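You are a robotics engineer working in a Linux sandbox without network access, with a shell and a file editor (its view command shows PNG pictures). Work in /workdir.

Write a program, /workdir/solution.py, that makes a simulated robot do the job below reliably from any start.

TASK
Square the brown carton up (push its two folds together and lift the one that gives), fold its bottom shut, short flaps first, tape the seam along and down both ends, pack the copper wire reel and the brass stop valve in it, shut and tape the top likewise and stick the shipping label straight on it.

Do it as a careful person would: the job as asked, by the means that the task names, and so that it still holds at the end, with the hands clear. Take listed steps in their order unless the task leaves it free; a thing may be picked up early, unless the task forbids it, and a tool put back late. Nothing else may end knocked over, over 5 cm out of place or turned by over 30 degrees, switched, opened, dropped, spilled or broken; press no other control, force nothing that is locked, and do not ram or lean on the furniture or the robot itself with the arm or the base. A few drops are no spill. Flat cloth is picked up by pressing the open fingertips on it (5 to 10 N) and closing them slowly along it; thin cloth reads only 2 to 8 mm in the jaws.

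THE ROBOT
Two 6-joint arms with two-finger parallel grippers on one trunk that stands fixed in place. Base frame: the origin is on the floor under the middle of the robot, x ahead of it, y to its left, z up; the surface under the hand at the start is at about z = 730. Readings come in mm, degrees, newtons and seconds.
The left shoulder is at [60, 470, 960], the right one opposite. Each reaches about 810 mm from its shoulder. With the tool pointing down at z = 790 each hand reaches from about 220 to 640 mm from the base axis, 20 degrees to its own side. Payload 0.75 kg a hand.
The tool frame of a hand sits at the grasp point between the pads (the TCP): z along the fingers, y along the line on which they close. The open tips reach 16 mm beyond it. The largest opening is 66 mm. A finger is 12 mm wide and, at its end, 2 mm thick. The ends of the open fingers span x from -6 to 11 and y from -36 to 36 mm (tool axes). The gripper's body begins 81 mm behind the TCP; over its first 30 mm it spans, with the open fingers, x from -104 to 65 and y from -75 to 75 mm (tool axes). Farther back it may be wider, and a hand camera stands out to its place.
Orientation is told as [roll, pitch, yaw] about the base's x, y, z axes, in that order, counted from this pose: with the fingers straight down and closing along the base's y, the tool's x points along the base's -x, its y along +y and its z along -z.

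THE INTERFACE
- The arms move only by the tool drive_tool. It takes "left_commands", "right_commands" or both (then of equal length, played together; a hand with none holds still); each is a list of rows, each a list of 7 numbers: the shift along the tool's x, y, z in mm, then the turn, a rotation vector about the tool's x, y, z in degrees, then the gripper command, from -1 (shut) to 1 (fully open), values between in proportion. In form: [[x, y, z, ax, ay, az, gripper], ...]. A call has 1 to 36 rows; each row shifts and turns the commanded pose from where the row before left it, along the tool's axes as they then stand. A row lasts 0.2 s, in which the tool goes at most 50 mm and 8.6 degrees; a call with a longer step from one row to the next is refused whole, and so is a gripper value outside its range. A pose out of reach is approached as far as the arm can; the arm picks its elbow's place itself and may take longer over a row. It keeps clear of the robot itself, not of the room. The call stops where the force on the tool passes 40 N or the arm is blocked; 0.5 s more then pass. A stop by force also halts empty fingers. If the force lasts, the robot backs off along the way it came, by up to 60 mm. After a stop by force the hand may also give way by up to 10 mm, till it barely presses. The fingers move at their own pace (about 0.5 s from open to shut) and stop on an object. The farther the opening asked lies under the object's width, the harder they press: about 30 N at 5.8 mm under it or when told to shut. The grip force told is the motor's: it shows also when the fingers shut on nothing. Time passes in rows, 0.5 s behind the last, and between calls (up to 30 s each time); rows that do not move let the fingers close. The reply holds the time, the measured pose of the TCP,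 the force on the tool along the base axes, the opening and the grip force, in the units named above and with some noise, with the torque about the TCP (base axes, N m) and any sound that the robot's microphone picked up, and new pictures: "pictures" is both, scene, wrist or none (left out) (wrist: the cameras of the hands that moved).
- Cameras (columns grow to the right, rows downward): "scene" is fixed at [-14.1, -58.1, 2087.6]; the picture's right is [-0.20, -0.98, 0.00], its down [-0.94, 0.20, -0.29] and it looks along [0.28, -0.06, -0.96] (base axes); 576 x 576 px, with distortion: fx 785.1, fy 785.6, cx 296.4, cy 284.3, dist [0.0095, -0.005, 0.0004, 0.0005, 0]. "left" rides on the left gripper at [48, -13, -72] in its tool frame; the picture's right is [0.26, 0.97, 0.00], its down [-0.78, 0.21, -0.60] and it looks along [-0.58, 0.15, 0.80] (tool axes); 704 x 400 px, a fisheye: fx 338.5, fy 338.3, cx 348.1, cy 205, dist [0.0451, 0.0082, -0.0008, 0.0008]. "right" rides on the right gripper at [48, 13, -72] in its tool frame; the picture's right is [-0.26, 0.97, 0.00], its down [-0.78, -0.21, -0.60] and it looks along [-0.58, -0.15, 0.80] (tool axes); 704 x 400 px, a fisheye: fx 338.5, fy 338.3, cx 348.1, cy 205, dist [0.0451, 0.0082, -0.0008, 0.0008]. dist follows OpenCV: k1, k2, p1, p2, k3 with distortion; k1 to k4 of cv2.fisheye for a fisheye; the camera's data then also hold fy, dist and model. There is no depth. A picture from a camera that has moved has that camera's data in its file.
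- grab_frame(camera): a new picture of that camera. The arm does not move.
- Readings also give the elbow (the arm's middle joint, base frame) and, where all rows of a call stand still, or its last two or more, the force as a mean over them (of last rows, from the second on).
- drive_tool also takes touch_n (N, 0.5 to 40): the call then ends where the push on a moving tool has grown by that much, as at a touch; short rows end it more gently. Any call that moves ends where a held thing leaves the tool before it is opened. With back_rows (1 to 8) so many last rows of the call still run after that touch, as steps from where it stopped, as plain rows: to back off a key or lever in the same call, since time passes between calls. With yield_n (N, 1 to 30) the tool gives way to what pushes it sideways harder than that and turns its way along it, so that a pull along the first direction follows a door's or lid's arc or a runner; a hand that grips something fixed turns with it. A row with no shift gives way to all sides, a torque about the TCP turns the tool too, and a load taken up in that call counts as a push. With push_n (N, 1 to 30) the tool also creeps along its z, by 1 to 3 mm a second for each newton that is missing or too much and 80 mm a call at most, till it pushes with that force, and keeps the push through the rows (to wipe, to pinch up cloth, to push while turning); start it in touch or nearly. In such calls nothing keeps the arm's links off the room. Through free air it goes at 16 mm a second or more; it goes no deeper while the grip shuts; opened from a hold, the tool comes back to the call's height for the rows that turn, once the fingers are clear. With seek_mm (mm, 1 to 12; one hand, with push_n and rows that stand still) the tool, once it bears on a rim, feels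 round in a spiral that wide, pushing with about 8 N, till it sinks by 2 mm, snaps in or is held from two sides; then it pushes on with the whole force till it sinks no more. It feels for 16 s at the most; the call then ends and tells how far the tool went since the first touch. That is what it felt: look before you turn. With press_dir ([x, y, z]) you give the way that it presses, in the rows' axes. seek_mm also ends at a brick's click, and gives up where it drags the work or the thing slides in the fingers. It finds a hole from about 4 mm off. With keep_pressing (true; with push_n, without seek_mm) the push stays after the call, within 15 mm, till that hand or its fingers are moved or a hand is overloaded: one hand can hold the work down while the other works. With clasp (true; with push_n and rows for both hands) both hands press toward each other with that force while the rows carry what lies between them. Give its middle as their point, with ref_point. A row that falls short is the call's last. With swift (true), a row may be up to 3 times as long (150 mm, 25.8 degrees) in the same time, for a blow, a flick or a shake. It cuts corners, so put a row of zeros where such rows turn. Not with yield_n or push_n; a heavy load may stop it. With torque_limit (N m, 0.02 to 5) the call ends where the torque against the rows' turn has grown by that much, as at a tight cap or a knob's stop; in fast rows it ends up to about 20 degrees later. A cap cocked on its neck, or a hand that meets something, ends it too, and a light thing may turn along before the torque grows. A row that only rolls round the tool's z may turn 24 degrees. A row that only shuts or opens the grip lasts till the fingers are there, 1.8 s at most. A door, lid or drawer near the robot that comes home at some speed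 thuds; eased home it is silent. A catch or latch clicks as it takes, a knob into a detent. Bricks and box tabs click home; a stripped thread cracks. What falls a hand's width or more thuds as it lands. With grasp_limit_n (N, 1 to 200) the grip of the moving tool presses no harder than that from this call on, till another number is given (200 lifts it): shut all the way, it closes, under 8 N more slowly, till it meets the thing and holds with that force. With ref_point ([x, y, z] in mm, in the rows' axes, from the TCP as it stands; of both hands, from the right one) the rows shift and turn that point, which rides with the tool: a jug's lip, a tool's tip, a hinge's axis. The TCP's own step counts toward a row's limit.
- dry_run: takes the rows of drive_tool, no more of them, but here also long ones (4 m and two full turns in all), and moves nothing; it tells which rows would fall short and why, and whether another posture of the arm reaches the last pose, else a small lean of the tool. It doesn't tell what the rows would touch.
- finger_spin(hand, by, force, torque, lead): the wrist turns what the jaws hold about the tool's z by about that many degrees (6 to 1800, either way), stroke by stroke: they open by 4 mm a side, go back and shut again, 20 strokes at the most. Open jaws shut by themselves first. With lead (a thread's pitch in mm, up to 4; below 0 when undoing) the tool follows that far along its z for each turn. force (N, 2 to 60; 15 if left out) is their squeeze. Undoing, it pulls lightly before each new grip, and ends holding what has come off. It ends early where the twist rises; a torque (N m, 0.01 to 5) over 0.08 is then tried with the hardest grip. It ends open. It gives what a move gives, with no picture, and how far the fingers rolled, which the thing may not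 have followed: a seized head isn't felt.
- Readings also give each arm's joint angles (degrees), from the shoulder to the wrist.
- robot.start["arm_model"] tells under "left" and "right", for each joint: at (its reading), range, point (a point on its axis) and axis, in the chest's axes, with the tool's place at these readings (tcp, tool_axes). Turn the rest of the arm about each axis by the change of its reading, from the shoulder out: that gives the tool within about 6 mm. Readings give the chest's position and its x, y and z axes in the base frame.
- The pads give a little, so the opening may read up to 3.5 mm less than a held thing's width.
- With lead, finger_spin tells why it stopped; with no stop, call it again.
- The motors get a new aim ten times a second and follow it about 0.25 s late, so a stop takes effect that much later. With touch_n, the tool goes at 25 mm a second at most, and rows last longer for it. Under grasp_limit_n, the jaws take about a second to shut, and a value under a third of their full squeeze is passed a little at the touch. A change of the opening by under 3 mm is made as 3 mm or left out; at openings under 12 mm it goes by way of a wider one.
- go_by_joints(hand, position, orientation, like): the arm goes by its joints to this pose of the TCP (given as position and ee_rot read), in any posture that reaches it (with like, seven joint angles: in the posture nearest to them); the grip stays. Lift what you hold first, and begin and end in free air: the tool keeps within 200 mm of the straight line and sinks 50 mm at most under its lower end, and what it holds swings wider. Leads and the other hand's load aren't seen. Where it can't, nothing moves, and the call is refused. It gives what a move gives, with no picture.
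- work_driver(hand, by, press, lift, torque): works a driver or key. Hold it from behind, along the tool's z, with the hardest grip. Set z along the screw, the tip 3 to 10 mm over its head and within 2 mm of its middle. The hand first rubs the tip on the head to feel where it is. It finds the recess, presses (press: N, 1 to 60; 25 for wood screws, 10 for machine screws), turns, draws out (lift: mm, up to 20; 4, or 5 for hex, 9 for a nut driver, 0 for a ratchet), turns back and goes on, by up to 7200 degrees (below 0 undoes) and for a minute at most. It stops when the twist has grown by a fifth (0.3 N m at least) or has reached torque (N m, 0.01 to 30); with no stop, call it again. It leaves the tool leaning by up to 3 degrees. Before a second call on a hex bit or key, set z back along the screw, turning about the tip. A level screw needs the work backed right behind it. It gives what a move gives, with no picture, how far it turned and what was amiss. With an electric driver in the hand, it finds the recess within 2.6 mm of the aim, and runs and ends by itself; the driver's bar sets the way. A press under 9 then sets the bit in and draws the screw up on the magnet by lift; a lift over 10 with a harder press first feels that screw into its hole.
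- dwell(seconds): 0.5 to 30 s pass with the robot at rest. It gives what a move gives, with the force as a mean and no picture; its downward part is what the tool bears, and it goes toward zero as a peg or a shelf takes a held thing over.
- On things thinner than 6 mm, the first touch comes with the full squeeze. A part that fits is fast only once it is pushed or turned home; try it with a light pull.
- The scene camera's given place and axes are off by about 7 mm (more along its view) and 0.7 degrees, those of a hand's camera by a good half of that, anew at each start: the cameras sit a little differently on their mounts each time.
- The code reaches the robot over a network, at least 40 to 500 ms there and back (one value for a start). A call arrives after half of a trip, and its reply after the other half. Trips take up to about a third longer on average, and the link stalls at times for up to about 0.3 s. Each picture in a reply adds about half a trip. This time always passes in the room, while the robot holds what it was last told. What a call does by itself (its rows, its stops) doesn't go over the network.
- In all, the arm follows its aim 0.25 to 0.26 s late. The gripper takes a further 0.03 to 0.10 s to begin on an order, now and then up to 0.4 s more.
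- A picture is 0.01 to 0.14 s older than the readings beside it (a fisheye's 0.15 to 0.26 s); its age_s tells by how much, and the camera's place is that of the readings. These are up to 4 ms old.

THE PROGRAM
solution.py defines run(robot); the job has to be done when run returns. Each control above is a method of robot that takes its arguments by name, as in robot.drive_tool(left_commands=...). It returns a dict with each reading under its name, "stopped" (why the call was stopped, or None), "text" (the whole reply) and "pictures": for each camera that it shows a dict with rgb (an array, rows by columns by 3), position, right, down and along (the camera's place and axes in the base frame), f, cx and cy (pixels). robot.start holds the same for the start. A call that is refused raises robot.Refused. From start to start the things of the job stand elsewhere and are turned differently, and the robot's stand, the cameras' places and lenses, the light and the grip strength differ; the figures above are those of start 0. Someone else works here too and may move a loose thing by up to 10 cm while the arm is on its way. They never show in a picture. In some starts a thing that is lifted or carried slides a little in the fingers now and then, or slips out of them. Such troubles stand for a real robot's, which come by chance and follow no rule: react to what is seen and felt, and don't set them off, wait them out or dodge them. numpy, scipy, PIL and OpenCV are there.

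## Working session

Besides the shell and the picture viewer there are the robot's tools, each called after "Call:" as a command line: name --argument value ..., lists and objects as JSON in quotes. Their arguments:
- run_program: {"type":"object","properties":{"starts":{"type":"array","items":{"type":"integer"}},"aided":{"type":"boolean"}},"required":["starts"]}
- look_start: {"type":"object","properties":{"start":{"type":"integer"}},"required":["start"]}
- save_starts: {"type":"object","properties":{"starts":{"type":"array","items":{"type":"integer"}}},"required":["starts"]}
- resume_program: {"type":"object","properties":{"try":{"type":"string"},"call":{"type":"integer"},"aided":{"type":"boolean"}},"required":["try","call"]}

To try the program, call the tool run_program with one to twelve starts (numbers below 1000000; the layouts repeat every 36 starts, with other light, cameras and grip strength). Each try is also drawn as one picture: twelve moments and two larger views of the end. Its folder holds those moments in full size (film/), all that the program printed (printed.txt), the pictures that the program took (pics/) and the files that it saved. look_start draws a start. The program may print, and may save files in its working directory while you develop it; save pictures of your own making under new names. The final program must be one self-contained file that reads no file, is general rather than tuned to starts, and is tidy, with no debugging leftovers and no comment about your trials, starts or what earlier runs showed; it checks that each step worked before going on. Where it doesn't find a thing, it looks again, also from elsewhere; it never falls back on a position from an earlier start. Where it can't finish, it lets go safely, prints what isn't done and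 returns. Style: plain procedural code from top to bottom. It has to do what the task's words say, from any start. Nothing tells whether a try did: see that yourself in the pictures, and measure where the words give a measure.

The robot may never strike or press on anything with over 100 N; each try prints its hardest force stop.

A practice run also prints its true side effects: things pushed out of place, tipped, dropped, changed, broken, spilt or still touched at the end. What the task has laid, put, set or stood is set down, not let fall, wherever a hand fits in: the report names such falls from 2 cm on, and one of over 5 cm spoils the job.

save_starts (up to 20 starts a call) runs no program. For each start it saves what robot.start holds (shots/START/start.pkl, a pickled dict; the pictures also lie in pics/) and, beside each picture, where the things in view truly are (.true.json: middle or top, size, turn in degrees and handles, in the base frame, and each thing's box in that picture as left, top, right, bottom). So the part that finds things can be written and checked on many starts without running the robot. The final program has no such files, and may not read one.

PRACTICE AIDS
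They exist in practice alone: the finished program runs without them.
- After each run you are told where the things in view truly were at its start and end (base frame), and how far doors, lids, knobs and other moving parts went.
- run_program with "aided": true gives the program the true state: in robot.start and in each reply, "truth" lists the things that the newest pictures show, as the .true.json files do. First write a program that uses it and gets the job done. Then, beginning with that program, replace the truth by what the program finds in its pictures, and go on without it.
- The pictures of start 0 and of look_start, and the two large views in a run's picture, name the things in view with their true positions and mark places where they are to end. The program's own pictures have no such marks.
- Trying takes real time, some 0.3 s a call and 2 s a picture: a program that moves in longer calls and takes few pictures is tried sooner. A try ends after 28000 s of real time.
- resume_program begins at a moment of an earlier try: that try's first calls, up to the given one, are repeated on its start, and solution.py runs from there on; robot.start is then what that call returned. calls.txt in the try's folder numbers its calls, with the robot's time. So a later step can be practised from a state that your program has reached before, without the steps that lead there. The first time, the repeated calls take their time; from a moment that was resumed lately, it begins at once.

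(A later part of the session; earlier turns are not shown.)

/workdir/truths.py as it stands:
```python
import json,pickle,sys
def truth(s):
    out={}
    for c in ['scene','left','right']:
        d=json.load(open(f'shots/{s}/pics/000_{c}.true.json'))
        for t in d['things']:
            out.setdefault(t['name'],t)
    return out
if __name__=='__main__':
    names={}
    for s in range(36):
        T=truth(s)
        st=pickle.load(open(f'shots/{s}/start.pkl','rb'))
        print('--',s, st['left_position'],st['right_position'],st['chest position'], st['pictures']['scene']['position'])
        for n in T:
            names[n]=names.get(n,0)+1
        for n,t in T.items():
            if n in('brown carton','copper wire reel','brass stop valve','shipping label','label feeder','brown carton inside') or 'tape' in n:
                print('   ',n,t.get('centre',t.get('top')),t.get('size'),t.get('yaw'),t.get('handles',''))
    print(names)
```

View /workdir/v/s0.png

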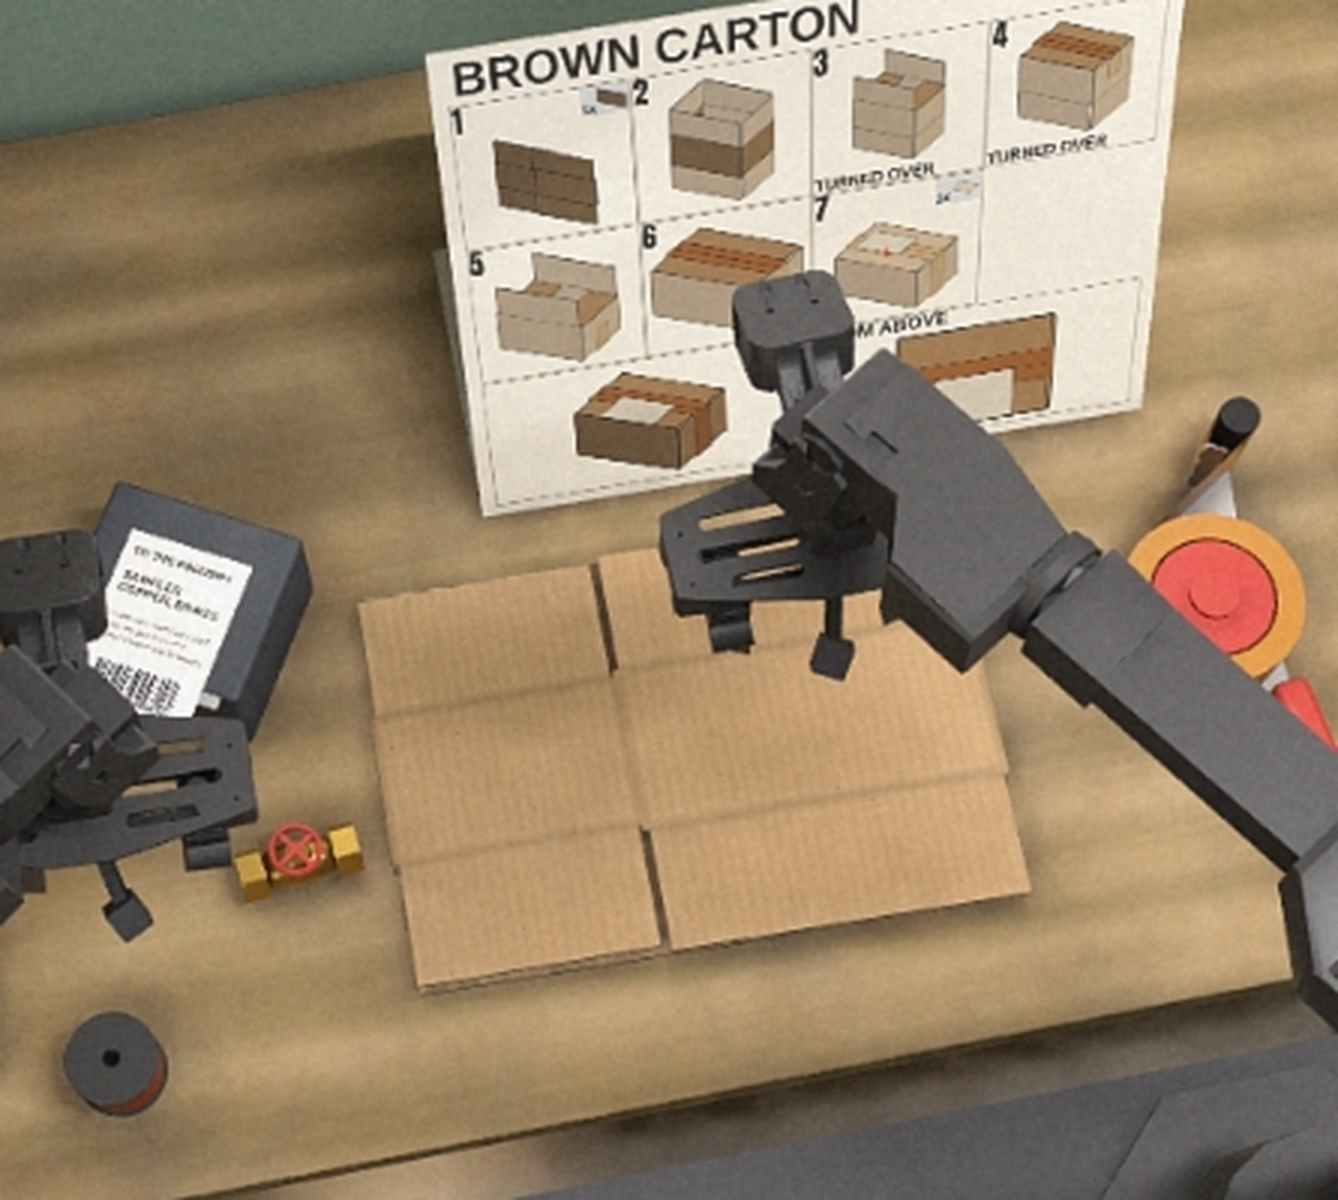

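View /workdir/v/all0.png

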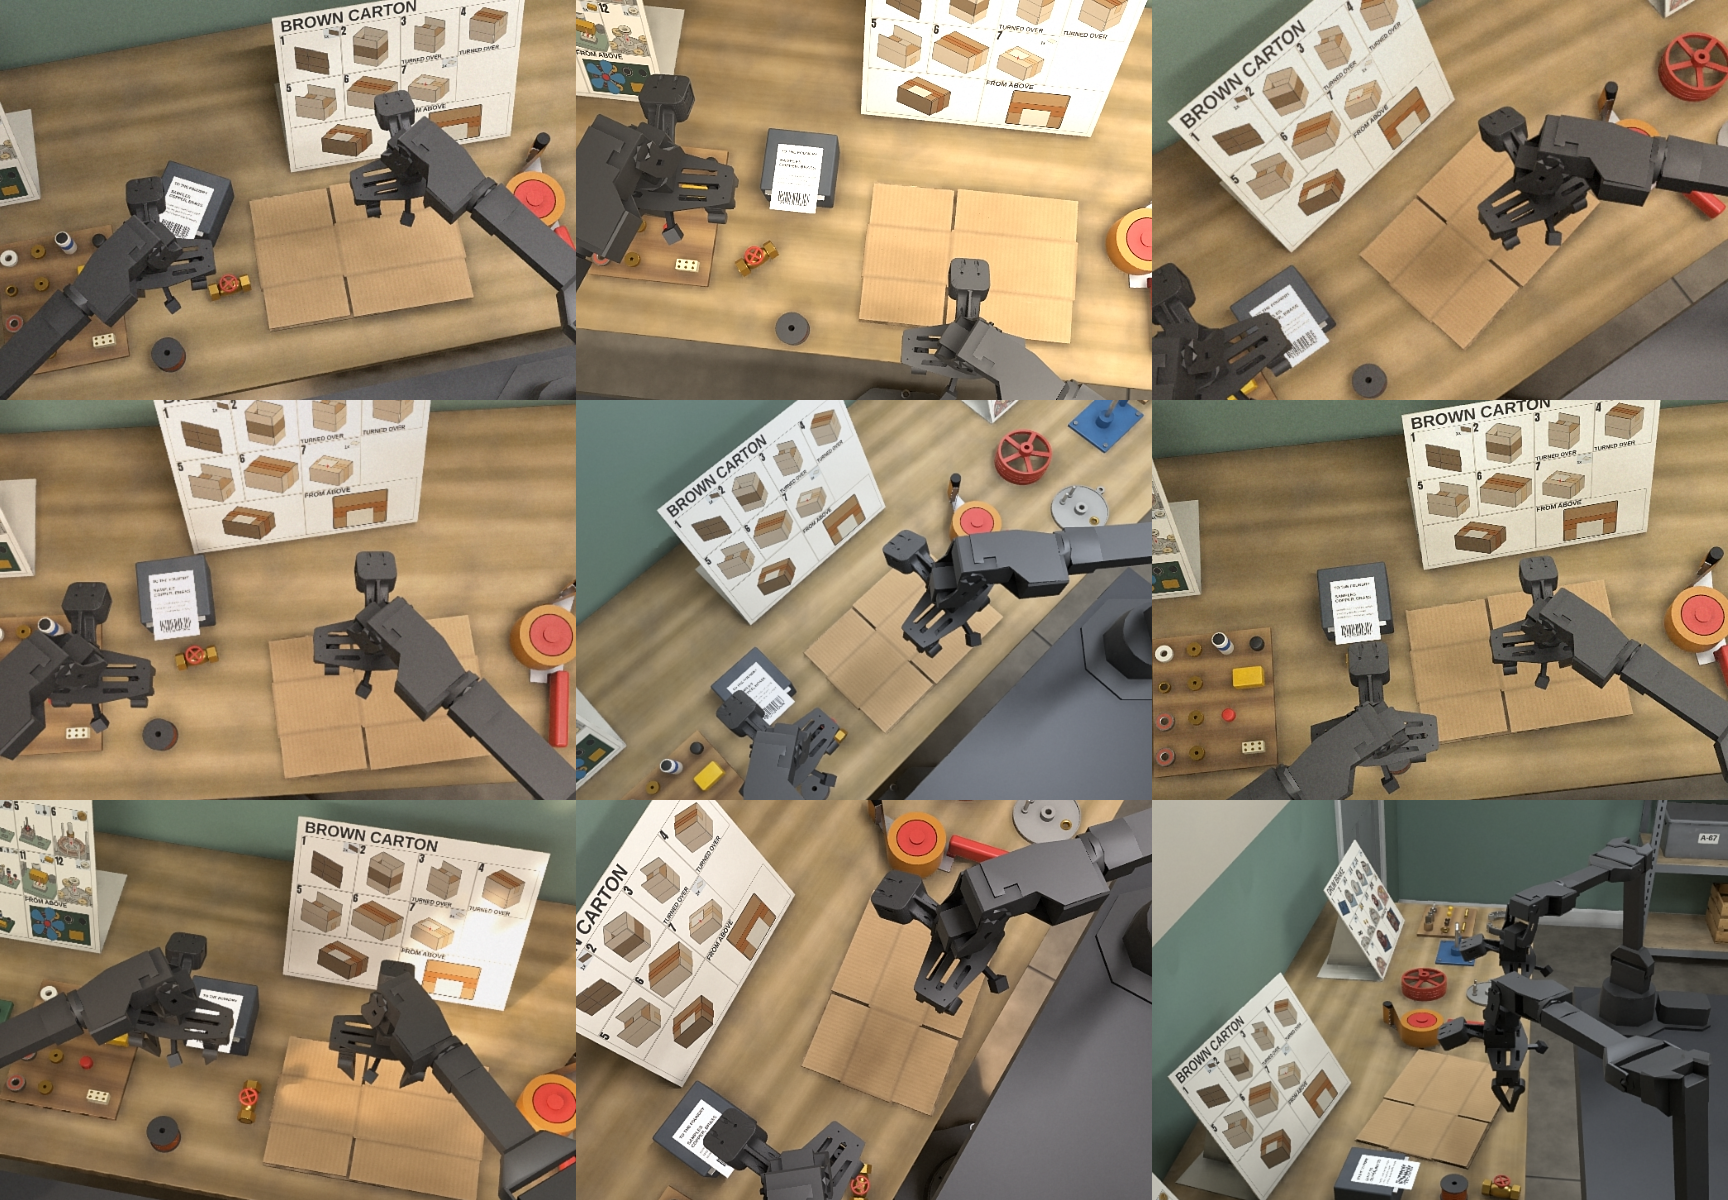

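View /workdir/v/all1.png

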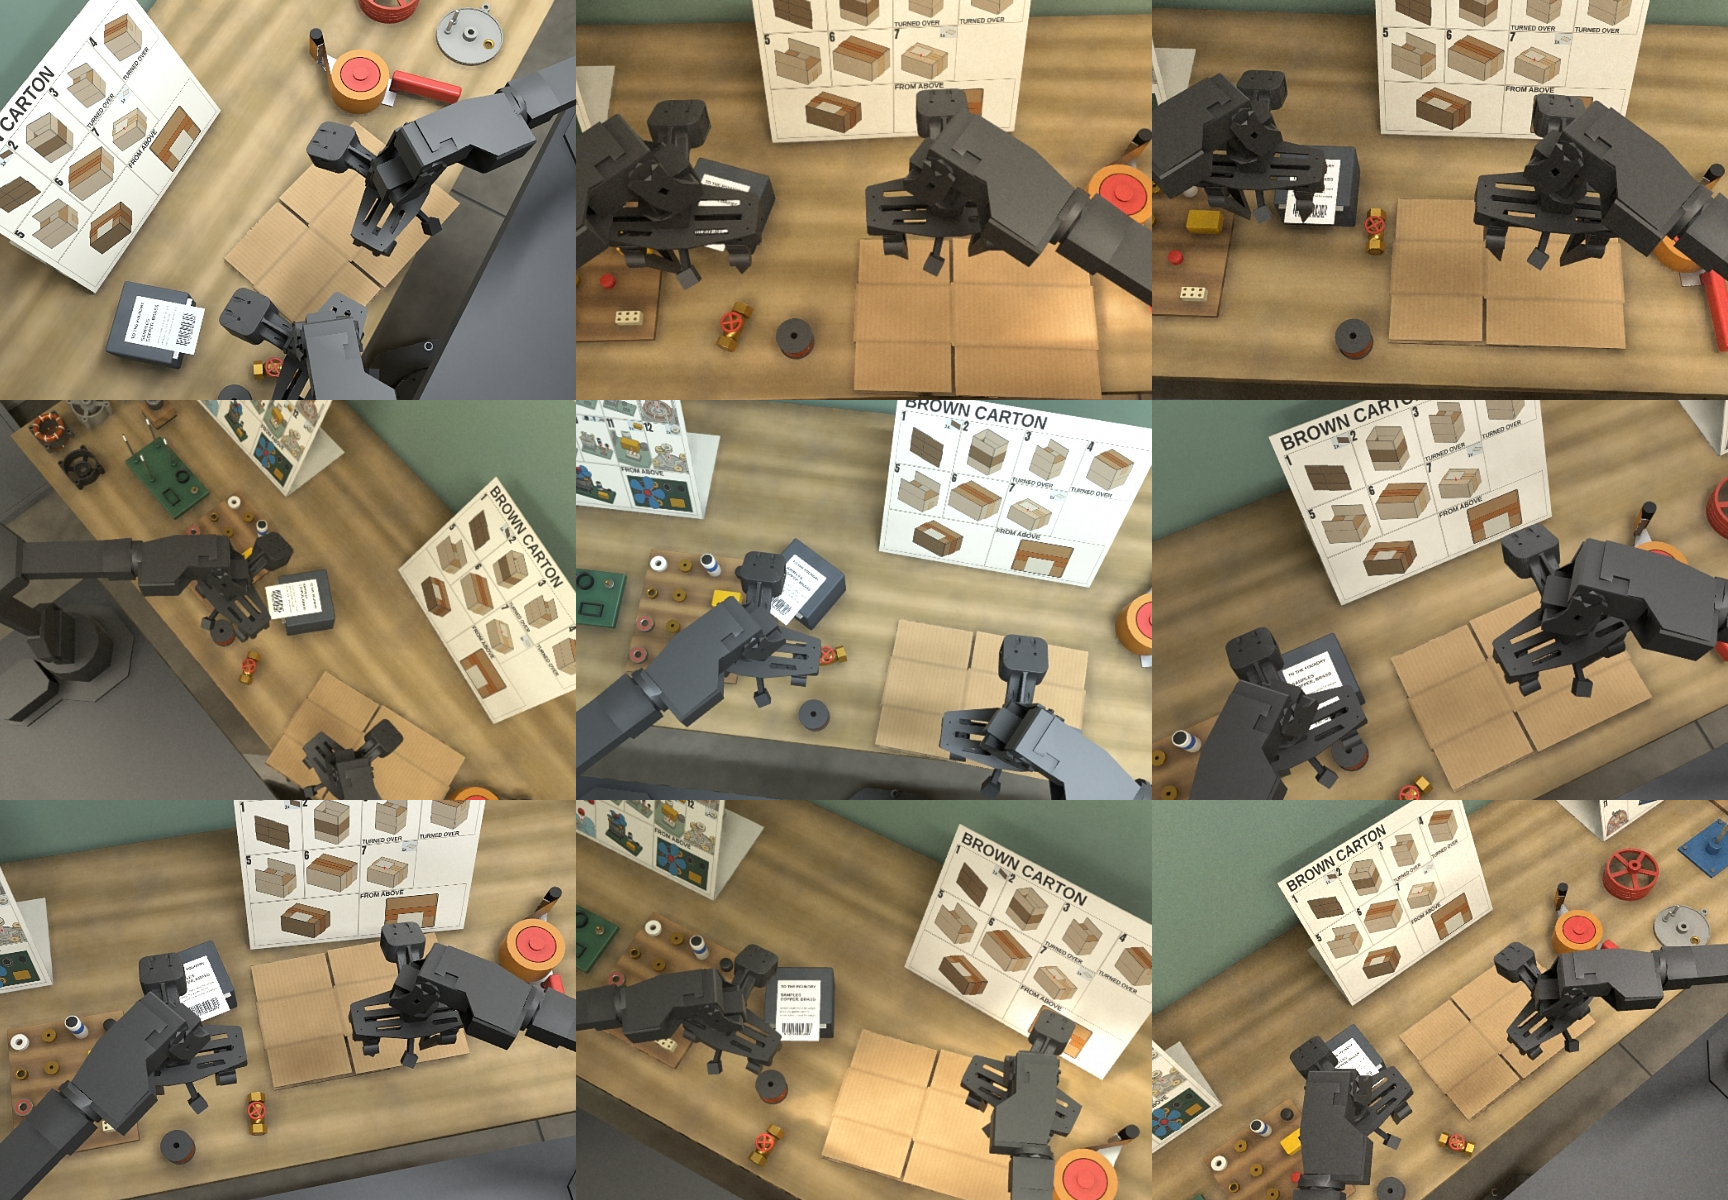

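```bash
cd /workdir
cat > explore1.py <<'E'
import numpy as np
from scipy.spatial.transform import Rotation as Rot
R0=np.diag([-1.,1,-1])
def rpy(r,p,y): return Rot.from_euler('xyz',[r,p,y],degrees=True).as_matrix()@R0
def eul(R): return Rot.from_matrix(R@R0).as_euler('xyz',degrees=True)
S={}
def pose(h): return np.array(S['r'][h+'_position']), rpy(*S['r'][h+'_ee_rot'])
def move(rb,h,p,R,g=1,step=35,pics=None):
    p0,Ra=pose(h); p=np.array(p,float)
    rv=Rot.from_matrix(Ra.T@R).as_rotvec(degrees=True)
    n=int(max(1,np.ceil(np.linalg.norm(p-p0)/step),np.ceil(np.linalg.norm(rv)/8)))
    rows=[];Rc=Ra
    for i in range(n):
        rows.append([*(Rc.T@(p-p0)/n),*(rv/n),g]); Rc=Rc@Rot.from_rotvec(rv/n,degrees=True).as_matrix()
    rows.append([0]*6+[g])
    kw={h+'_commands':[[float(x) for x in r] for r in rows]}
    if pics: kw['pictures']=pics
    r=rb.drive_tool(**kw); S['r']=r
    print(h,'aim',p.round(),eul(R).round(),'got',r[h+'_position'],r[h+'_ee_rot'],r[h+'_force'],r['stopped'],r['time_s'])
    return r
def run(robot):
    S['r']=robot.start
    print([m for m in dir(robot) if not m.startswith('_')])
    r=move(robot,'right',[391,-273,1038],rpy(0,0,0))
    print(r['text']); print(r.keys()); print(r.get('truth'))
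    for i in range(3):
        r=robot.drive_tool(right_commands=[[0,0,0,0,0,0,1]]); print(r['right_position'],r['right_ee_rot']); S['r']=r
    r=move(robot,'right',[440,-520,900],rpy(0,20,0),pics='both')
    for t in r['truth']: print(t)
    r=move(robot,'right',[540,-520,860],rpy(0,25,0),pics='wrist')
    r=move(robot,'right',[520,-400,860],rpy(0,0,-90),pics='wrist')
    r=move(robot,'right',[540,-430,810],rpy(0,-15,-90),pics='wrist')
    r=move(robot,'right',[520,-430,790],rpy(0,-35,-90),pics='both')
    r=move(robot,'right',[500,-300,950],rpy(0,-20,0),pics='wrist')
    r=move(robot,'right',[560,-300,880],rpy(0,-20,0),pics='wrist')
    r=move(robot,'left',[480,100,880],rpy(0,0,-30),pics='wrist')
    r=move(robot,'left',[460,110,830],rpy(0,-35,-30),pics='both')
E
cp explore1.py solution.py
```

```text
(no output)
```

Call:
run_program --starts '[0]' --aided true

```text
start 0: the program ran to its end; ended at 28 s after 13 calls; force stops 0; side effects: none; picture: runs/003_start0/film.png
truly, at the start (base frame, mm): brown carton middle [443.0, -163.0, 732.0], turned -92.0 degrees; copper wire reel middle [310.0, 127.0, 749.0], turned 87.0 degrees; brown carton inside top [399.0, -162.0, 808.0], turned -92.0 degrees; brass stop valve middle [411.0, 3.0, 750.0], turned 95.0 degrees; shipping label middle [545.0, 59.0, 805.0], turned -120.0 degrees; brown carton back bottom flap middle [350.0, -310.0, 741.0], turned to 0.0 degrees (shut 90.0, open 0.0); brown carton back wall middle [438.0, -313.0, 741.0], turned to 178.0 degrees (shut 90.0, open 0.0); terminal block middle [357.0, 233.0, 748.0], turned -90.0 degrees; brown carton front bottom flap middle [355.0, -160.0, 732.0], turned to 0.0 degrees (shut 90.0, open 0.0); brown carton back top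 flap middle [527.0, -316.0, 741.0], turned to 0.0 degrees (shut 90.0, open 0.0); brown carton left bottom flap middle [360.0, -125.0, 738.0], turned to 0.0 degrees (shut 90.0, open 0.0); brown carton left wall middle [445.0, -128.0, 738.0], turned to 2.0 degrees (shut 90.0, open 0.0); terminal cover middle [481.0, 236.0, 751.0], turned -90.0 degrees; label feeder middle [568.0, 45.0, 767.0], turned -120.0 degrees; shaft cap middle [419.0, 275.0, 746.0], turned -90.0 degrees; brown carton front top flap middle [532.0, -166.0, 732.0], turned to 0.0 degrees (shut 90.0, open 0.0)
truly, at the end (base frame, mm): brown carton middle [443.0, -163.0, 732.0], turned -92.0 degrees; copper wire reel middle [310.0, 127.0, 749.0], turned 87.0 degrees; brown carton inside top [399.0, -162.0, 808.0], turned -92.0 degrees; brass stop valve middle [411.0, 3.0, 750.0], turned 95.0 degrees; shipping label middle [545.0, 59.0, 805.0], turned -120.0 degrees; label feeder middle [568.0, 45.0, 767.0], turned -120.0 degrees; terminal cover middle [481.0, 236.0, 751.0], turned -90.0 degrees; brown carton back top flap middle [527.0, -316.0, 741.0], turned to 0.0 degrees (shut 90.0, open 0.0); speed knob middle [543.0, 220.0, 748.0], turned -90.0 degrees; carton leaflet middle [704.0, -359.0, 863.0], turned -91.0 degrees; terminal block middle [357.0, 233.0, 748.0], turned -90.0 degrees; brown carton back wall middle [438.0, -313.0, 741.0], turned to 178.0 degrees (shut 90.0, open 0.0); capacitor middle [543.0, 275.0, 766.0], turned -90.0 degrees; brown carton front top flap middle [532.0, -166.0, 732.0], turned to 0.0 degrees (shut 90.0, open 0.0); motor parts board middle [450.0, 302.0, 735.0], turned -90.0 degrees; brown carton left top flap middle [529.0, -131.0, 738.0], turned to 0.0 degrees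 (shut 90.0, open 0.0)
truly, parts that move: brown carton back bottom flap turns from 90 (shut) to 0 (open) degrees: 0 at the start, 0 to 0 on the way, 0 at the end; brown carton back wall turns from 90 (shut) to 0 (open) degrees: 178 at the start, 178 to 178 on the way, 178 at the end; brown carton front bottom flap turns from 90 (shut) to 0 (open) degrees: 0 at the start, 0 to 0 on the way, 0 at the end; brown carton back top flap turns from 90 (shut) to 0 (open) degrees: 0 at the start, 0 to 0 on the way, 0 at the end; brown carton left bottom flap turns from 90 (shut) to 0 (open) degrees: 0 at the start, 0 to 0 on the way, 0 at the end; brown carton left wall turns from 90 (shut) to 0 (open) degrees: 2 at the start, 2 to 2 on the way, 2 at the end; brown carton front top flap turns from 90 (shut) to 0 (open) degrees: 0 at the start, 0 to 0 on the way, 0 at the end; brown carton right wall turns from 90 (shut) to 0 (open) degrees: 2 at the start, 2 to 2 on the way, 2 at the end
e': [352.0, -345.0, 734.0], 'handles': [[323.0, -320.0, 734.0]], 'moves': 'turns', 'axis': [0.03, 1.0, -0.03], 'pivot': [391.0, -347.0, 734.0], 'now': -0.0, 'shut_open': [90.0, 0.0]}
{'name': 'brown carton back wall', 'centre': [438.0, -313.0, 741.0], 'moves': 'turns', 'axis': [-1.0, 0.03, 0.0], 'pivot': [435.0, -423.0, 739.0], 'now': 178.0, 'shut_open': [90.0, 0.0]}
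{'name': 'brown carton back top flap', 'centre': [527.0, -316.0, 741.0], 'handles': [[557.0, -317.0, 741.0]], 'moves': 'turns', 'axis': [0.03, 1.0, 0.0], 'pivot': [489.0, -315.0, 741.0], 'now': 0.0, 'shut_open': [90.0, 0.0]}
{'name': 'brown carton back bottom flap', 'centre': [350.0, -310.0, 741.0], 'handles': [[319.0, -345.0, 741.0]], 'moves': 'turns', 'axis': [-0.03, -1.0, 0.0], 'pivot': [388.0, -311.0, 741.0], 'now': 0.0, 'shut_open': [90.0, 0.0]}
{'name': 'brake drum', 'centre': [530.0, -775.0, 756.0], 'size': [125.0, 125.0, 52.0], 'yaw': -90.0, 'tilt': 0, 'foot_top_z': [730.0, 782.0]}
{'name': 'carton leaflet', 'centre': [704.0, -359.0, 863.0], 'size': [420.0, 193.0, 265.0], 'yaw': -91.0, 'tilt': 0, 'foot_top_z': [730.0, 995.0]}
{'name': 'backing plate', 'centre': [345.0, -781.0, 749.0], 'size': [154.0, 131.0, 38.0], 'yaw': -90.0, 'tilt': 0, 'foot_top_z': [730.0, 768.0]}
{'name': 'terminal block', 'centre': [357.0, 233.0, 748.0], 'size': [36.0, 18.0, 16.0], 'yaw': -90.0, 'tilt': 0, 'foot_top_z': [740.0, 756.0]}
{'name': 'terminal cover', 'centre': [481.0, 236.0, 751.0], 'size': [50.0, 32.0, 22.0], 'yaw': -90.0, 'tilt': 0, 'foot_top_z': [740.0, 762.0]}
right aim [ 540. -520.  860.] [ 0. 25.  0.] got [541.3, -521.9, 860.2] [0.2, 24.8, 0.4] [-12.1, 1.5, -0.8] None 9.6
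right aim [ 520. -400.  860.] [  0.   0. -90.] got [519.3, -399.5, 849.6] [-1.2, -0.6, -89.9] [10.3, 0.3, -2.0] None 13.4
right aim [ 540. -430.  810.] [  0. -15. -90.] got [540.1, -431.6, 820.9] [0.7, -14.6, -90.5] [-7.7, -2.2, 1.1] None 15.1
right aim [ 520. -430.  790.] [ -0. -35. -90.] got [525.9, -427.1, 792.0] [1.5, -34.5, -90.5] [0.2, -1.1, 2.0] None 16.9
right aim [ 500. -300.  950.] [  0. -20.   0.] got [496.1, -300.6, 932.5] [-1.8, -17.9, 0.4] [0.4, -0.1, -4.0] None 20.9
right aim [ 560. -300.  880.] [  0. -20.   0.] got [560.1, -298.2, 893.2] [0.5, -20.7, -0.2] [-7.6, -2.9, 0.6] None 22.8
left aim [480. 100. 880.] [  0.   0. -30.] got [479.5, 101.9, 882.5] [-0.2, 0.3, -29.6] [-7.9, 8.0, 0.7] None 25.3
left aim [460. 110. 830.] [  0. -35. -30.] got [460.9, 109.6, 819.8] [0.6, -34.1, -30.5] [5.7, -6.3, -3.9] None 27.7
```

```bash
cd /workdir; ls runs/003_start0 runs/003_start0/*/; cat runs/003_start0/calls.txt | cut -c1-200; cut -c1-330 runs/003_start0/printed.txt | grep -v "^\[{" | head -70
```

```text
runs/003_start0:
calls.txt
film
film.png
pics
printed.txt
solution.py

runs/003_start0/film/:
00_0s.png
01_7s.png
02_7s.png
03_13s.png
04_13s.png
05_17s.png
06_17s.png
07_23s.png
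08_23s.png
09_28s.png
10_28s.png
11_28s.png

runs/003_start0/pics/:
000_left.json
000_left.png
000_right.json
000_right.png
000_scene.json
000_scene.png
005_right.json
005_right.png
005_scene.json
005_scene.png
006_right.json
006_right.png
007_right.json
007_right.png
009_right.json
009_right.png
010_right.json
010_right.png
010_scene.json
010_scene.png
011_right.json
011_right.png
012_right.json
012_right.png
014_left.json
014_left.png
015_left.json
015_left.png
015_scene.json
015_scene.png
1 1.1 s drive_tool
2 2.3 s drive_tool
3 3.4 s drive_tool
4 4.4 s drive_tool
5 7.3 s drive_tool
6 9.6 s drive_tool
7 13.4 s drive_tool
8 15.1 s drive_tool
9 16.9 s drive_tool
10 20.9 s drive_tool
11 22.8 s drive_tool
12 25.3 s drive_tool
13 27.7 s drive_tool
['Refused', 'start']
right aim [ 391. -273. 1038.] [0. 0. 0.] got [392.2, -272.2, 1036.2] [-0.2, 0.4, 0.1] [5.3, 3.7, 3.2] None 1.1
time_s: 1.1
left_position: [343.2, 81.2, 1023.8]
left_ee_rot: [0.7, 0.6, -0.3]
left_force: [1.9, -2.5, 1.5]
left_ft_torque: [0.05, -0.06, 0.06]
left_gripper_width: 65.9
left_gripper_force: 0.0
left_joint angles: [53.9, 26.0, 0.0, 60.3, 0.1, 94.7, 53.6]
left_elbow: [169.3, 321.1, 1203.9]
right_position: [392.2, -272.2, 1036.2]
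right_ee_rot: [-0.2, 0.4, 0.1]
right_force: [5.3, 3.7, 3.2]
right_ft_torque: [-0.14, 0.14, 0.02]
right_gripper_width: 65.9
right_gripper_force: 0.1
right_joint angles: [30.7, 5.6, 0.0, 87.6, 0.1, 87.3, 30.6]
right_elbow: [136.0, -425.0, 1253.3]
right joints allow a turn about the tool's z of: [140.0, -200.0]
chest position: [0.0, 0.1, 960.0]
chest axes: [[1.0, 0.0, 0.0], [0.0, 1.0, 0.0], [0.0, 0.0, 1.0]]
dict_keys(['stopped', 'text', 'time_s', 'left_position', 'left_ee_rot', 'left_force', 'left_ft_torque', 'left_gripper_width', 'left_gripper_force', 'left_joint angles', 'left_elbow', 'right_position', 'right_ee_rot', 'right_force', 'right_ft_torque', 'right_gripper_width', 'right_gripper_force', 'right_joint angles', 'right_elbo
[392.1, -272.3, 1036.1] [-0.2, 0.4, 0.1]
[392.1, -272.3, 1036.1] [-0.2, 0.5, 0.1]
[392.0, -272.4, 1036.0] [-0.2, 0.5, 0.0]
right aim [ 440. -520.  900.] [ 0. 20.  0.] got [438.7, -517.3, 901.2] [0.9, 19.5, -0.1] [-6.7, 0.3, -0.2] None 7.3
{'name': 'brown carton', 'centre': [443.0, -163.0, 732.0], 'size': [220.0, 101.0, 4.0], 'yaw': -92.0, 'tilt': 0, 'foot_top_z': [730.0, 733.0]}
{'name': 'copper wire reel', 'centre': [310.0, 127.0, 749.0], 'size': [54.0, 54.0, 38.0], 'yaw': 87.0, 'tilt': 0, 'foot_top_z': [730.0, 768.0]}
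{'name': 'brown carton inside', 'top': [399.0, -162.0, 808.0], 'size': [208.0, 138.0], 'yaw': -92.0}
{'name': 'brass stop valve', 'centre': [411.0, 3.0, 750.0], 'size': [72.0, 32.0, 41.0], 'yaw': 95.0, 'tilt': 0, 'foot_top_z': [730.0, 771.0]}
{'name': 'shipping label', 'centre': [545.0, 59.0, 805.0], 'size': [76.0, 114.0, 0.0], 'yaw': -120.0, 'tilt': 0, 'foot_top_z': [804.0, 806.0]}
{'name': 'red tape gun', 'centre': [417.0, -570.0, 759.0], 'size': [307.0, 125.0, 58.0], 'yaw': 6.0, 'tilt': 0, 'foot_top_z': [730.0, 788.0], 'handles': [[326.0, -597.0, 759.0]]}
{'name': 'brown carton right wall', 'centre': [437.0, -348.0, 734.0], 'moves': 'turns', 'axis': [-1.0, 0.03, 0.0], 'pivot': [440.0, -273.0, 733.0], 'now': 2.0, 'shut_open': [90.0, 0.0]}
{'name': 'brown carton right bottom flap', 'centre': [352.0, -345.0, 734.0], 'handles': [[323.0, -320.0, 734.0]], 'moves': 'turns', 'axis': [0.03, 1.0, -0.03], 'pivot': [391.0, -347.0, 734.0], 'now': -0.0, 'shut_open': [90.0, 0.0]}
{'name': 'brown carton back wall', 'centre': [438.0, -313.0, 741.0], 'moves': 'turns', 'axis': [-1.0, 0.03, 0.0], 'pivot': [435.0, -423.0, 739.0], 'now': 178.0, 'shut_open': [90.0, 0.0]}
{'name': 'brown carton back top flap', 'centre': [527.0, -316.0, 741.0], 'handles': [[557.0, -317.0, 741.0]], 'moves': 'turns', 'axis': [0.03, 1.0, 0.0], 'pivot': [489.0, -315.0, 741.0], 'now': 0.0, 'shut_open': [90.0, 0.0]}
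{'name': 'brown carton back bottom flap', 'centre': [350.0, -310.0, 741.0], 'handles': [[319.0, -345.0, 741.0]], 'moves': 'turns', 'axis': [-0.03, -1.0, 0.0], 'pivot': [388.0, -311.0, 741.0], 'now': 0.0, 'shut_open': [90.0, 0.0]}
{'name': 'brake drum', 'centre': [530.0, -775.0, 756.0], 'size': [125.0, 125.0, 52.0], 'yaw': -90.0, 'tilt': 0, 'foot_top_z': [730.0, 782.0]}
{'name': 'carton leaflet', 'centre': [704.0, -359.0, 863.0], 'size': [420.0, 193.0, 265.0], 'yaw': -91.0, 'tilt': 0, 'foot_top_z': [730.0, 995.0]}
{'name': 'backing plate', 'centre': [345.0, -781.0, 749.0], 'size': [154.0, 131.0, 38.0], 'yaw': -90.0, 'tilt': 0, 'foot_top_z': [730.0, 768.0]}
{'name': 'terminal block', 'centre': [357.0, 233.0, 748.0], 'size': [36.0, 18.0, 16.0], 'yaw': -90.0, 'tilt': 0, 'foot_top_z': [740.0, 756.0]}
{'name': 'terminal cover', 'centre': [481.0, 236.0, 751.0], 'size': [50.0, 32.0, 22.0], 'yaw': -90.0, 'tilt': 0, 'foot_top_z': [740.0, 762.0]}
right aim [ 540. -520.  860.] [ 0. 25.  0.] got [541.3, -521.9, 860.2] [0.2, 24.8, 0.4] [-12.1, 1.5, -0.8] None 9.6
right aim [ 520. -400.  860.] [  0.   0. -90.] got [519.3, -399.5, 849.6] [-1.2, -0.6, -89.9] [10.3, 0.3, -2.0] None 13.4
right aim [ 540. -430.  810.] [  0. -15. -90.] got [540.1, -431.6, 820.9] [0.7, -14.6, -90.5] [-7.7, -2.2, 1.1] None 15.1
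right aim [ 520. -430.  790.] [ -0. -35. -90.] got [525.9, -427.1, 792.0] [1.5, -34.5, -90.5] [0.2, -1.1, 2.0] None 16.9
right aim [ 500. -300.  950.] [  0. -20.   0.] got [496.1, -300.6, 932.5] [-1.8, -17.9, 0.4] [0.4, -0.1, -4.0] None 20.9
right aim [ 560. -300.  880.] [  0. -20.   0.] got [560.1, -298.2, 893.2] [0.5, -20.7, -0.2] [-7.6, -2.9, 0.6] None 22.8
left aim [480. 100. 880.] [  0.   0. -30.] got [479.5, 101.9, 882.5] [-0.2, 0.3, -29.6] [-7.9, 8.0, 0.7] None 25.3
left aim [460. 110. 830.] [  0. -35. -30.] got [460.9, 109.6, 819.8] [0.6, -34.1, -30.5] [5.7, -6.3, -3.9] None 27.7
```

View /workdir/runs/003_start0/film.png

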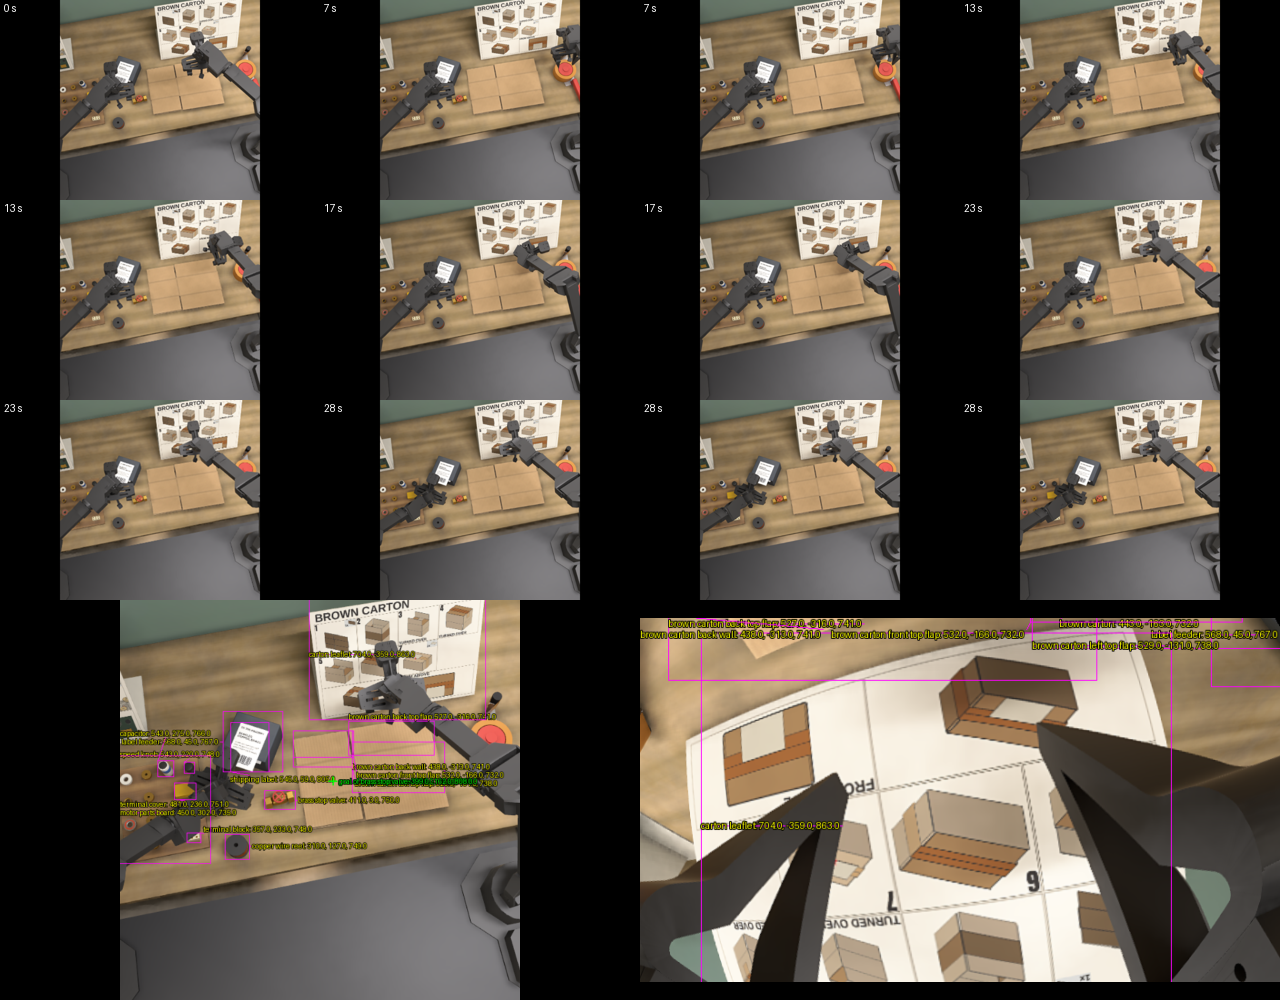

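```bash
cd /workdir; cat > mont.py <<'E'
import sys
from PIL import Image, ImageDraw
def mont(files,out,cols=2,scale=1,rot=False,crop=None):
    ims=[Image.open(f).convert('RGB') for f in files]
    if crop: ims=[i.crop(crop) for i in ims]
    ims=[i.rotate(180) if (rot and i.size[0]==704) else i for i in ims]
    ims=[i.resize((int(i.size[0]*scale),int(i.size[1]*scale)),Image.LANCZOS) for i in ims]
    w=max(i.size[0] for i in ims);h=max(i.size[1] for i in ims)
    W=Image.new('RGB',(w*cols,h*((len(ims)+cols-1)//cols)))
    for k,i in enumerate(ims):
        ImageDraw.Draw(i).text((3,3),files[k].split('/')[-1],fill=(0,255,255))
        W.paste(i,((k%cols)*w,(k//cols)*h))
    W.save(out)
if __name__=='__main__':
    import argparse
    a=argparse.ArgumentParser();a.add_argument('f',nargs='+');a.add_argument('-o',default='v/m.png');a.add_argument('-c',type=int,default=2);a.add_argument('-s',type=float,default=1);a.add_argument('-r',action='store_true');a.add_argument('-k',default=None)
    a=a.parse_args();mont(a.f,a.o,a.c,a.s,a.r,tuple(map(int,a.k.split(','))) if a.k else None)
E
P=runs/003_start0/pics; python3 mont.py -r $P/005_right.png $P/006_right.png $P/007_right.png $P/009_right.png $P/010_right.png $P/011_right.png $P/014_left.png $P/015_left.png
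```

```text
(no output)
```

View /workdir/v/m.png

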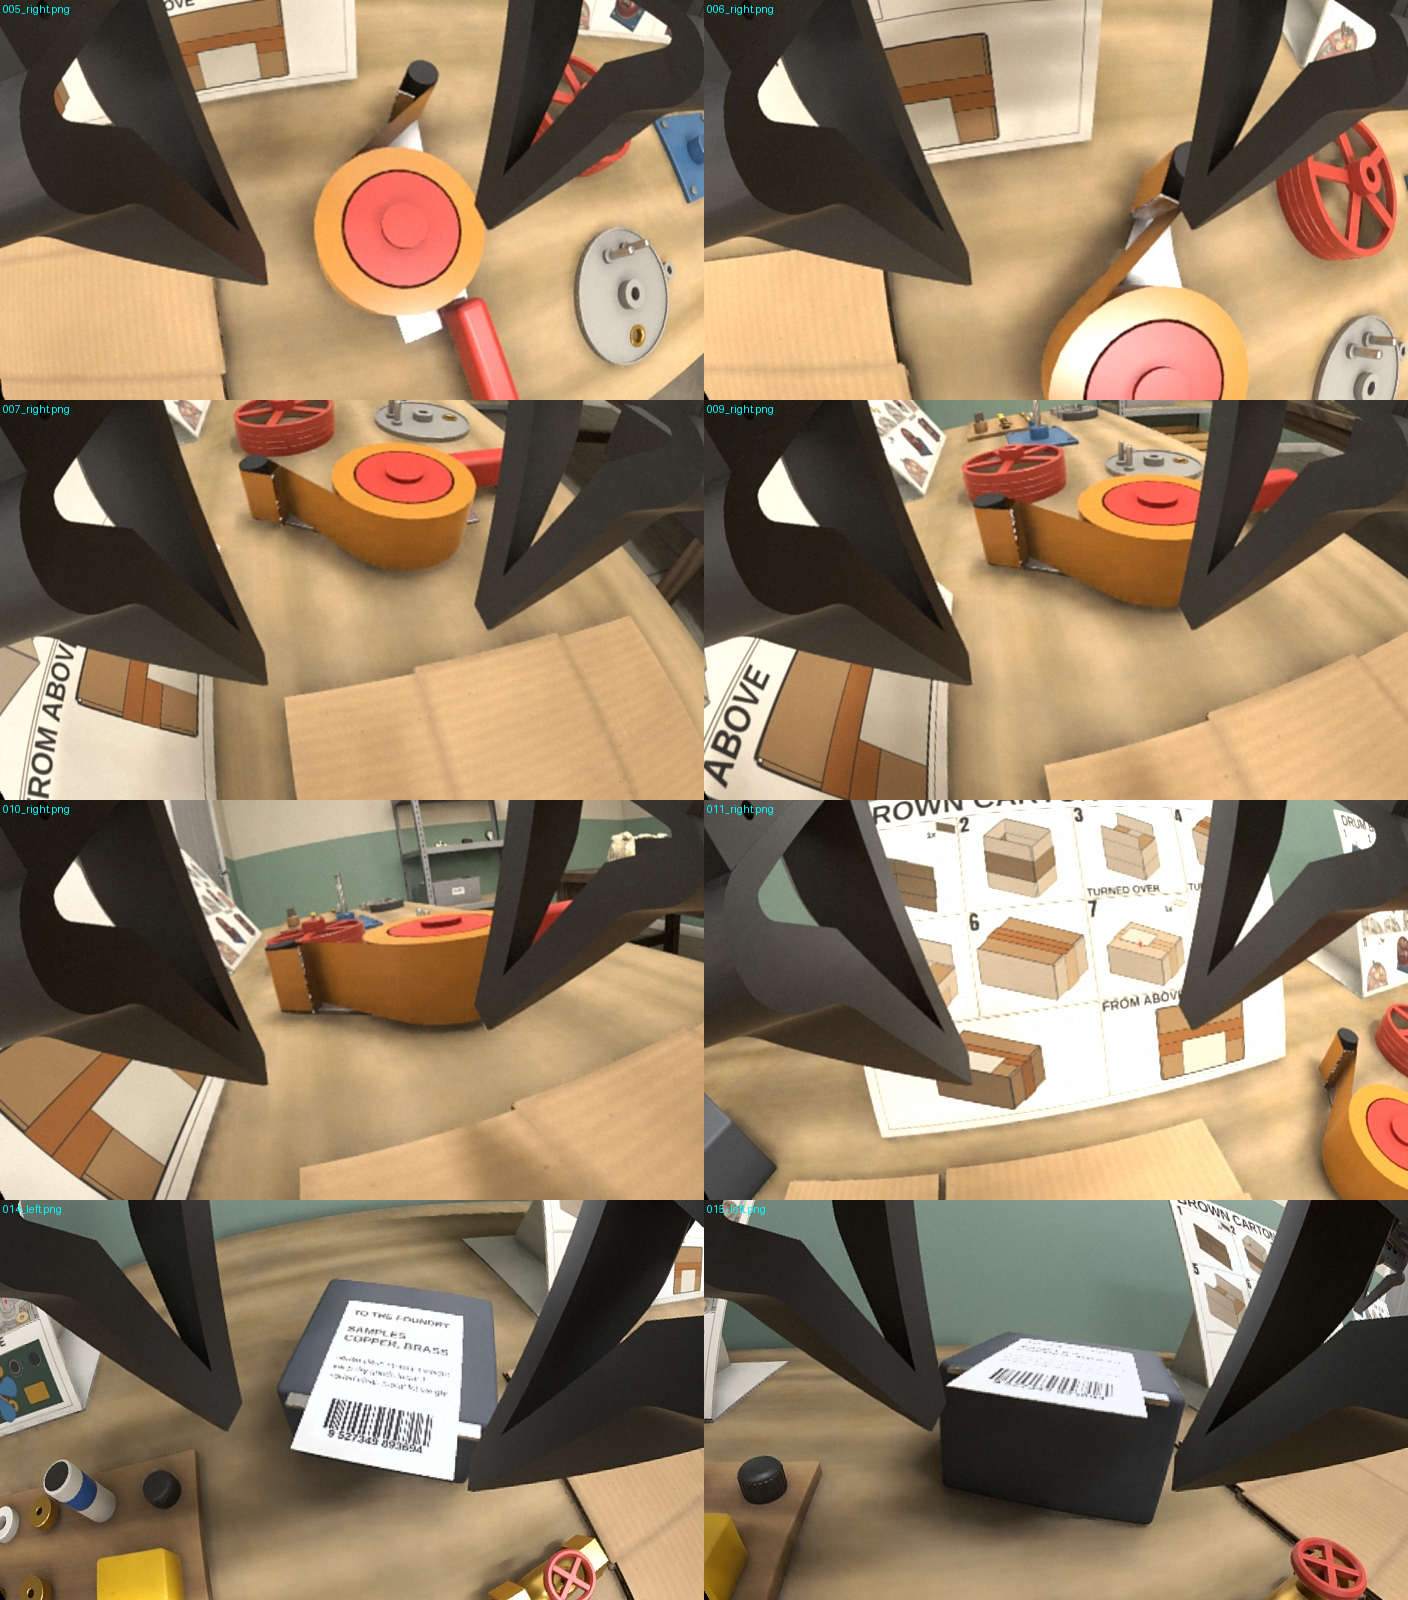

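```bash
cd /workdir; cat > cam.py <<'E'
import numpy as np, cv2, json
def project(c,P):
    P=np.asarray(P,float); d=P-np.asarray(c['position'])
    x=d@np.asarray(c['right']);y=d@np.asarray(c['down']);z=d@np.asarray(c['along'])
    k=c['dist']
    if c['model']=='fisheye':
        r=np.hypot(x,y)+1e-9; t=np.arctan2(r,z); t2=t*t
        s=t*(1+t2*(k[0]+t2*(k[1]+t2*(k[2]+t2*k[3]))))/r
        u,v=x*s,y*s
    else:
        x=x/z;y=y/z;r2=x*x+y*y;s=1+r2*(k[0]+r2*(k[1]+r2*k[4]))
        u=x*s+2*k[2]*x*y+k[3]*(r2+2*x*x); v=y*s+k[2]*(r2+2*y*y)+2*k[3]*x*y
    return np.stack([c['cx']+c['f']*u,c['cy']+c['fy']*v],-1)
def load(base):
    c=json.load(open(base+'.json')); c['rgb']=cv2.imread(base+'.png')[:,:,::-1].copy(); return c
def ortho(c,z,x0,x1,y0,y1,res):
    xs=np.arange(x1,x0,-res);ys=np.arange(y1,y0,-res)
    X,Y=np.meshgrid(xs,ys,indexing='ij')
    uv=project(c,np.stack([X,Y,np.full_like(X,z,dtype=float)],-1)).astype(np.float32)
    return cv2.remap(c['rgb'],uv[...,0],uv[...,1],cv2.INTER_CUBIC)
E
cat > t.py <<'E'
from cam import *
from truths import truth
tiles=[]
for s in range(36):
    c=load(f'shots/{s}/pics/000_scene'); res=4.
    o=ortho(c,730,120,800,-750,450,res).copy()
    T=truth(s)
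    f=lambda x,y:(int((450-y)/res),int((800-x)/res))
    cv2.line(o,f(120,0),f(800,0),(0,0,255),1)
    for x in (200,300,600): cv2.line(o,f(x,20),f(x,-20),(0,0,255),1)
    for n in ['label feeder','brass stop valve','copper wire reel']:
        if n in T:
            t=T[n];cv2.polylines(o,[np.array([f(*p) for p in cv2.boxPoints((t['centre'][:2],t['size'][:2],t['yaw']))])],True,(0,255,0))
    cv2.putText(o,str(s),(2,14),0,.5,(255,255,0))
    tiles.append(o)
    print(s,T['terminal block']['centre'][:2],T['terminal block']['yaw'],end=' | ')
W=np.vstack([np.hstack(tiles[i*6:i*6+6]) for i in range(6)])
cv2.imwrite('v/m.png',W[:,:,::-1])
E
python3 t.py
```

```text
0 [357.0, 233.0] -90.0 | 1 [407.0, 433.0] -90.0 | 2 [357.0, 333.0] -90.0 | 3 [357.0, 283.0] -90.0 | 4 [357.0, 283.0] -90.0 | 5 [357.0, 333.0] -90.0 | 6 [357.0, 283.0] -90.0 | 7 [357.0, 333.0] -90.0 | 8 [407.0, 283.0] -90.0 | 9 [407.0, 383.0] -90.0 | 10 [357.0, 333.0] -90.0 | 11 [357.0, 333.0] -90.0 | 12 [357.0, 433.0] -90.0 | 13 [407.0, 383.0] -90.0 | 14 [357.0, 333.0] -90.0 | 15 [357.0, 333.0] -90.0 | 16 [357.0, 283.0] -90.0 | 17 [407.0, 333.0] -90.0 | 18 [357.0, 333.0] -90.0 | 19 [357.0, 333.0] -90.0 | 20 [357.0, 383.0] -90.0 | 21 [357.0, 233.0] -90.0 | 22 [357.0, 383.0] -90.0 | 23 [357.0, 233.0] -90.0 | 24 [307.0, 233.0] -90.0 | 25 [357.0, 233.0] -90.0 | 26 [407.0, 383.0] -90.0 | 27 [357.0, 333.0] -90.0 | 28 [307.0, 383.0] -90.0 | 29 [357.0, 333.0] -90.0 | 30 [357.0, 333.0] -90.0 | 31 [357.0, 333.0] -90.0 | 32 [407.0, 283.0] -90.0 | 33 [357.0, 333.0] -90.0 | 34 [357.0, 283.0] -90.0 | 35 [357.0, 333.0] -90.0 | 
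```

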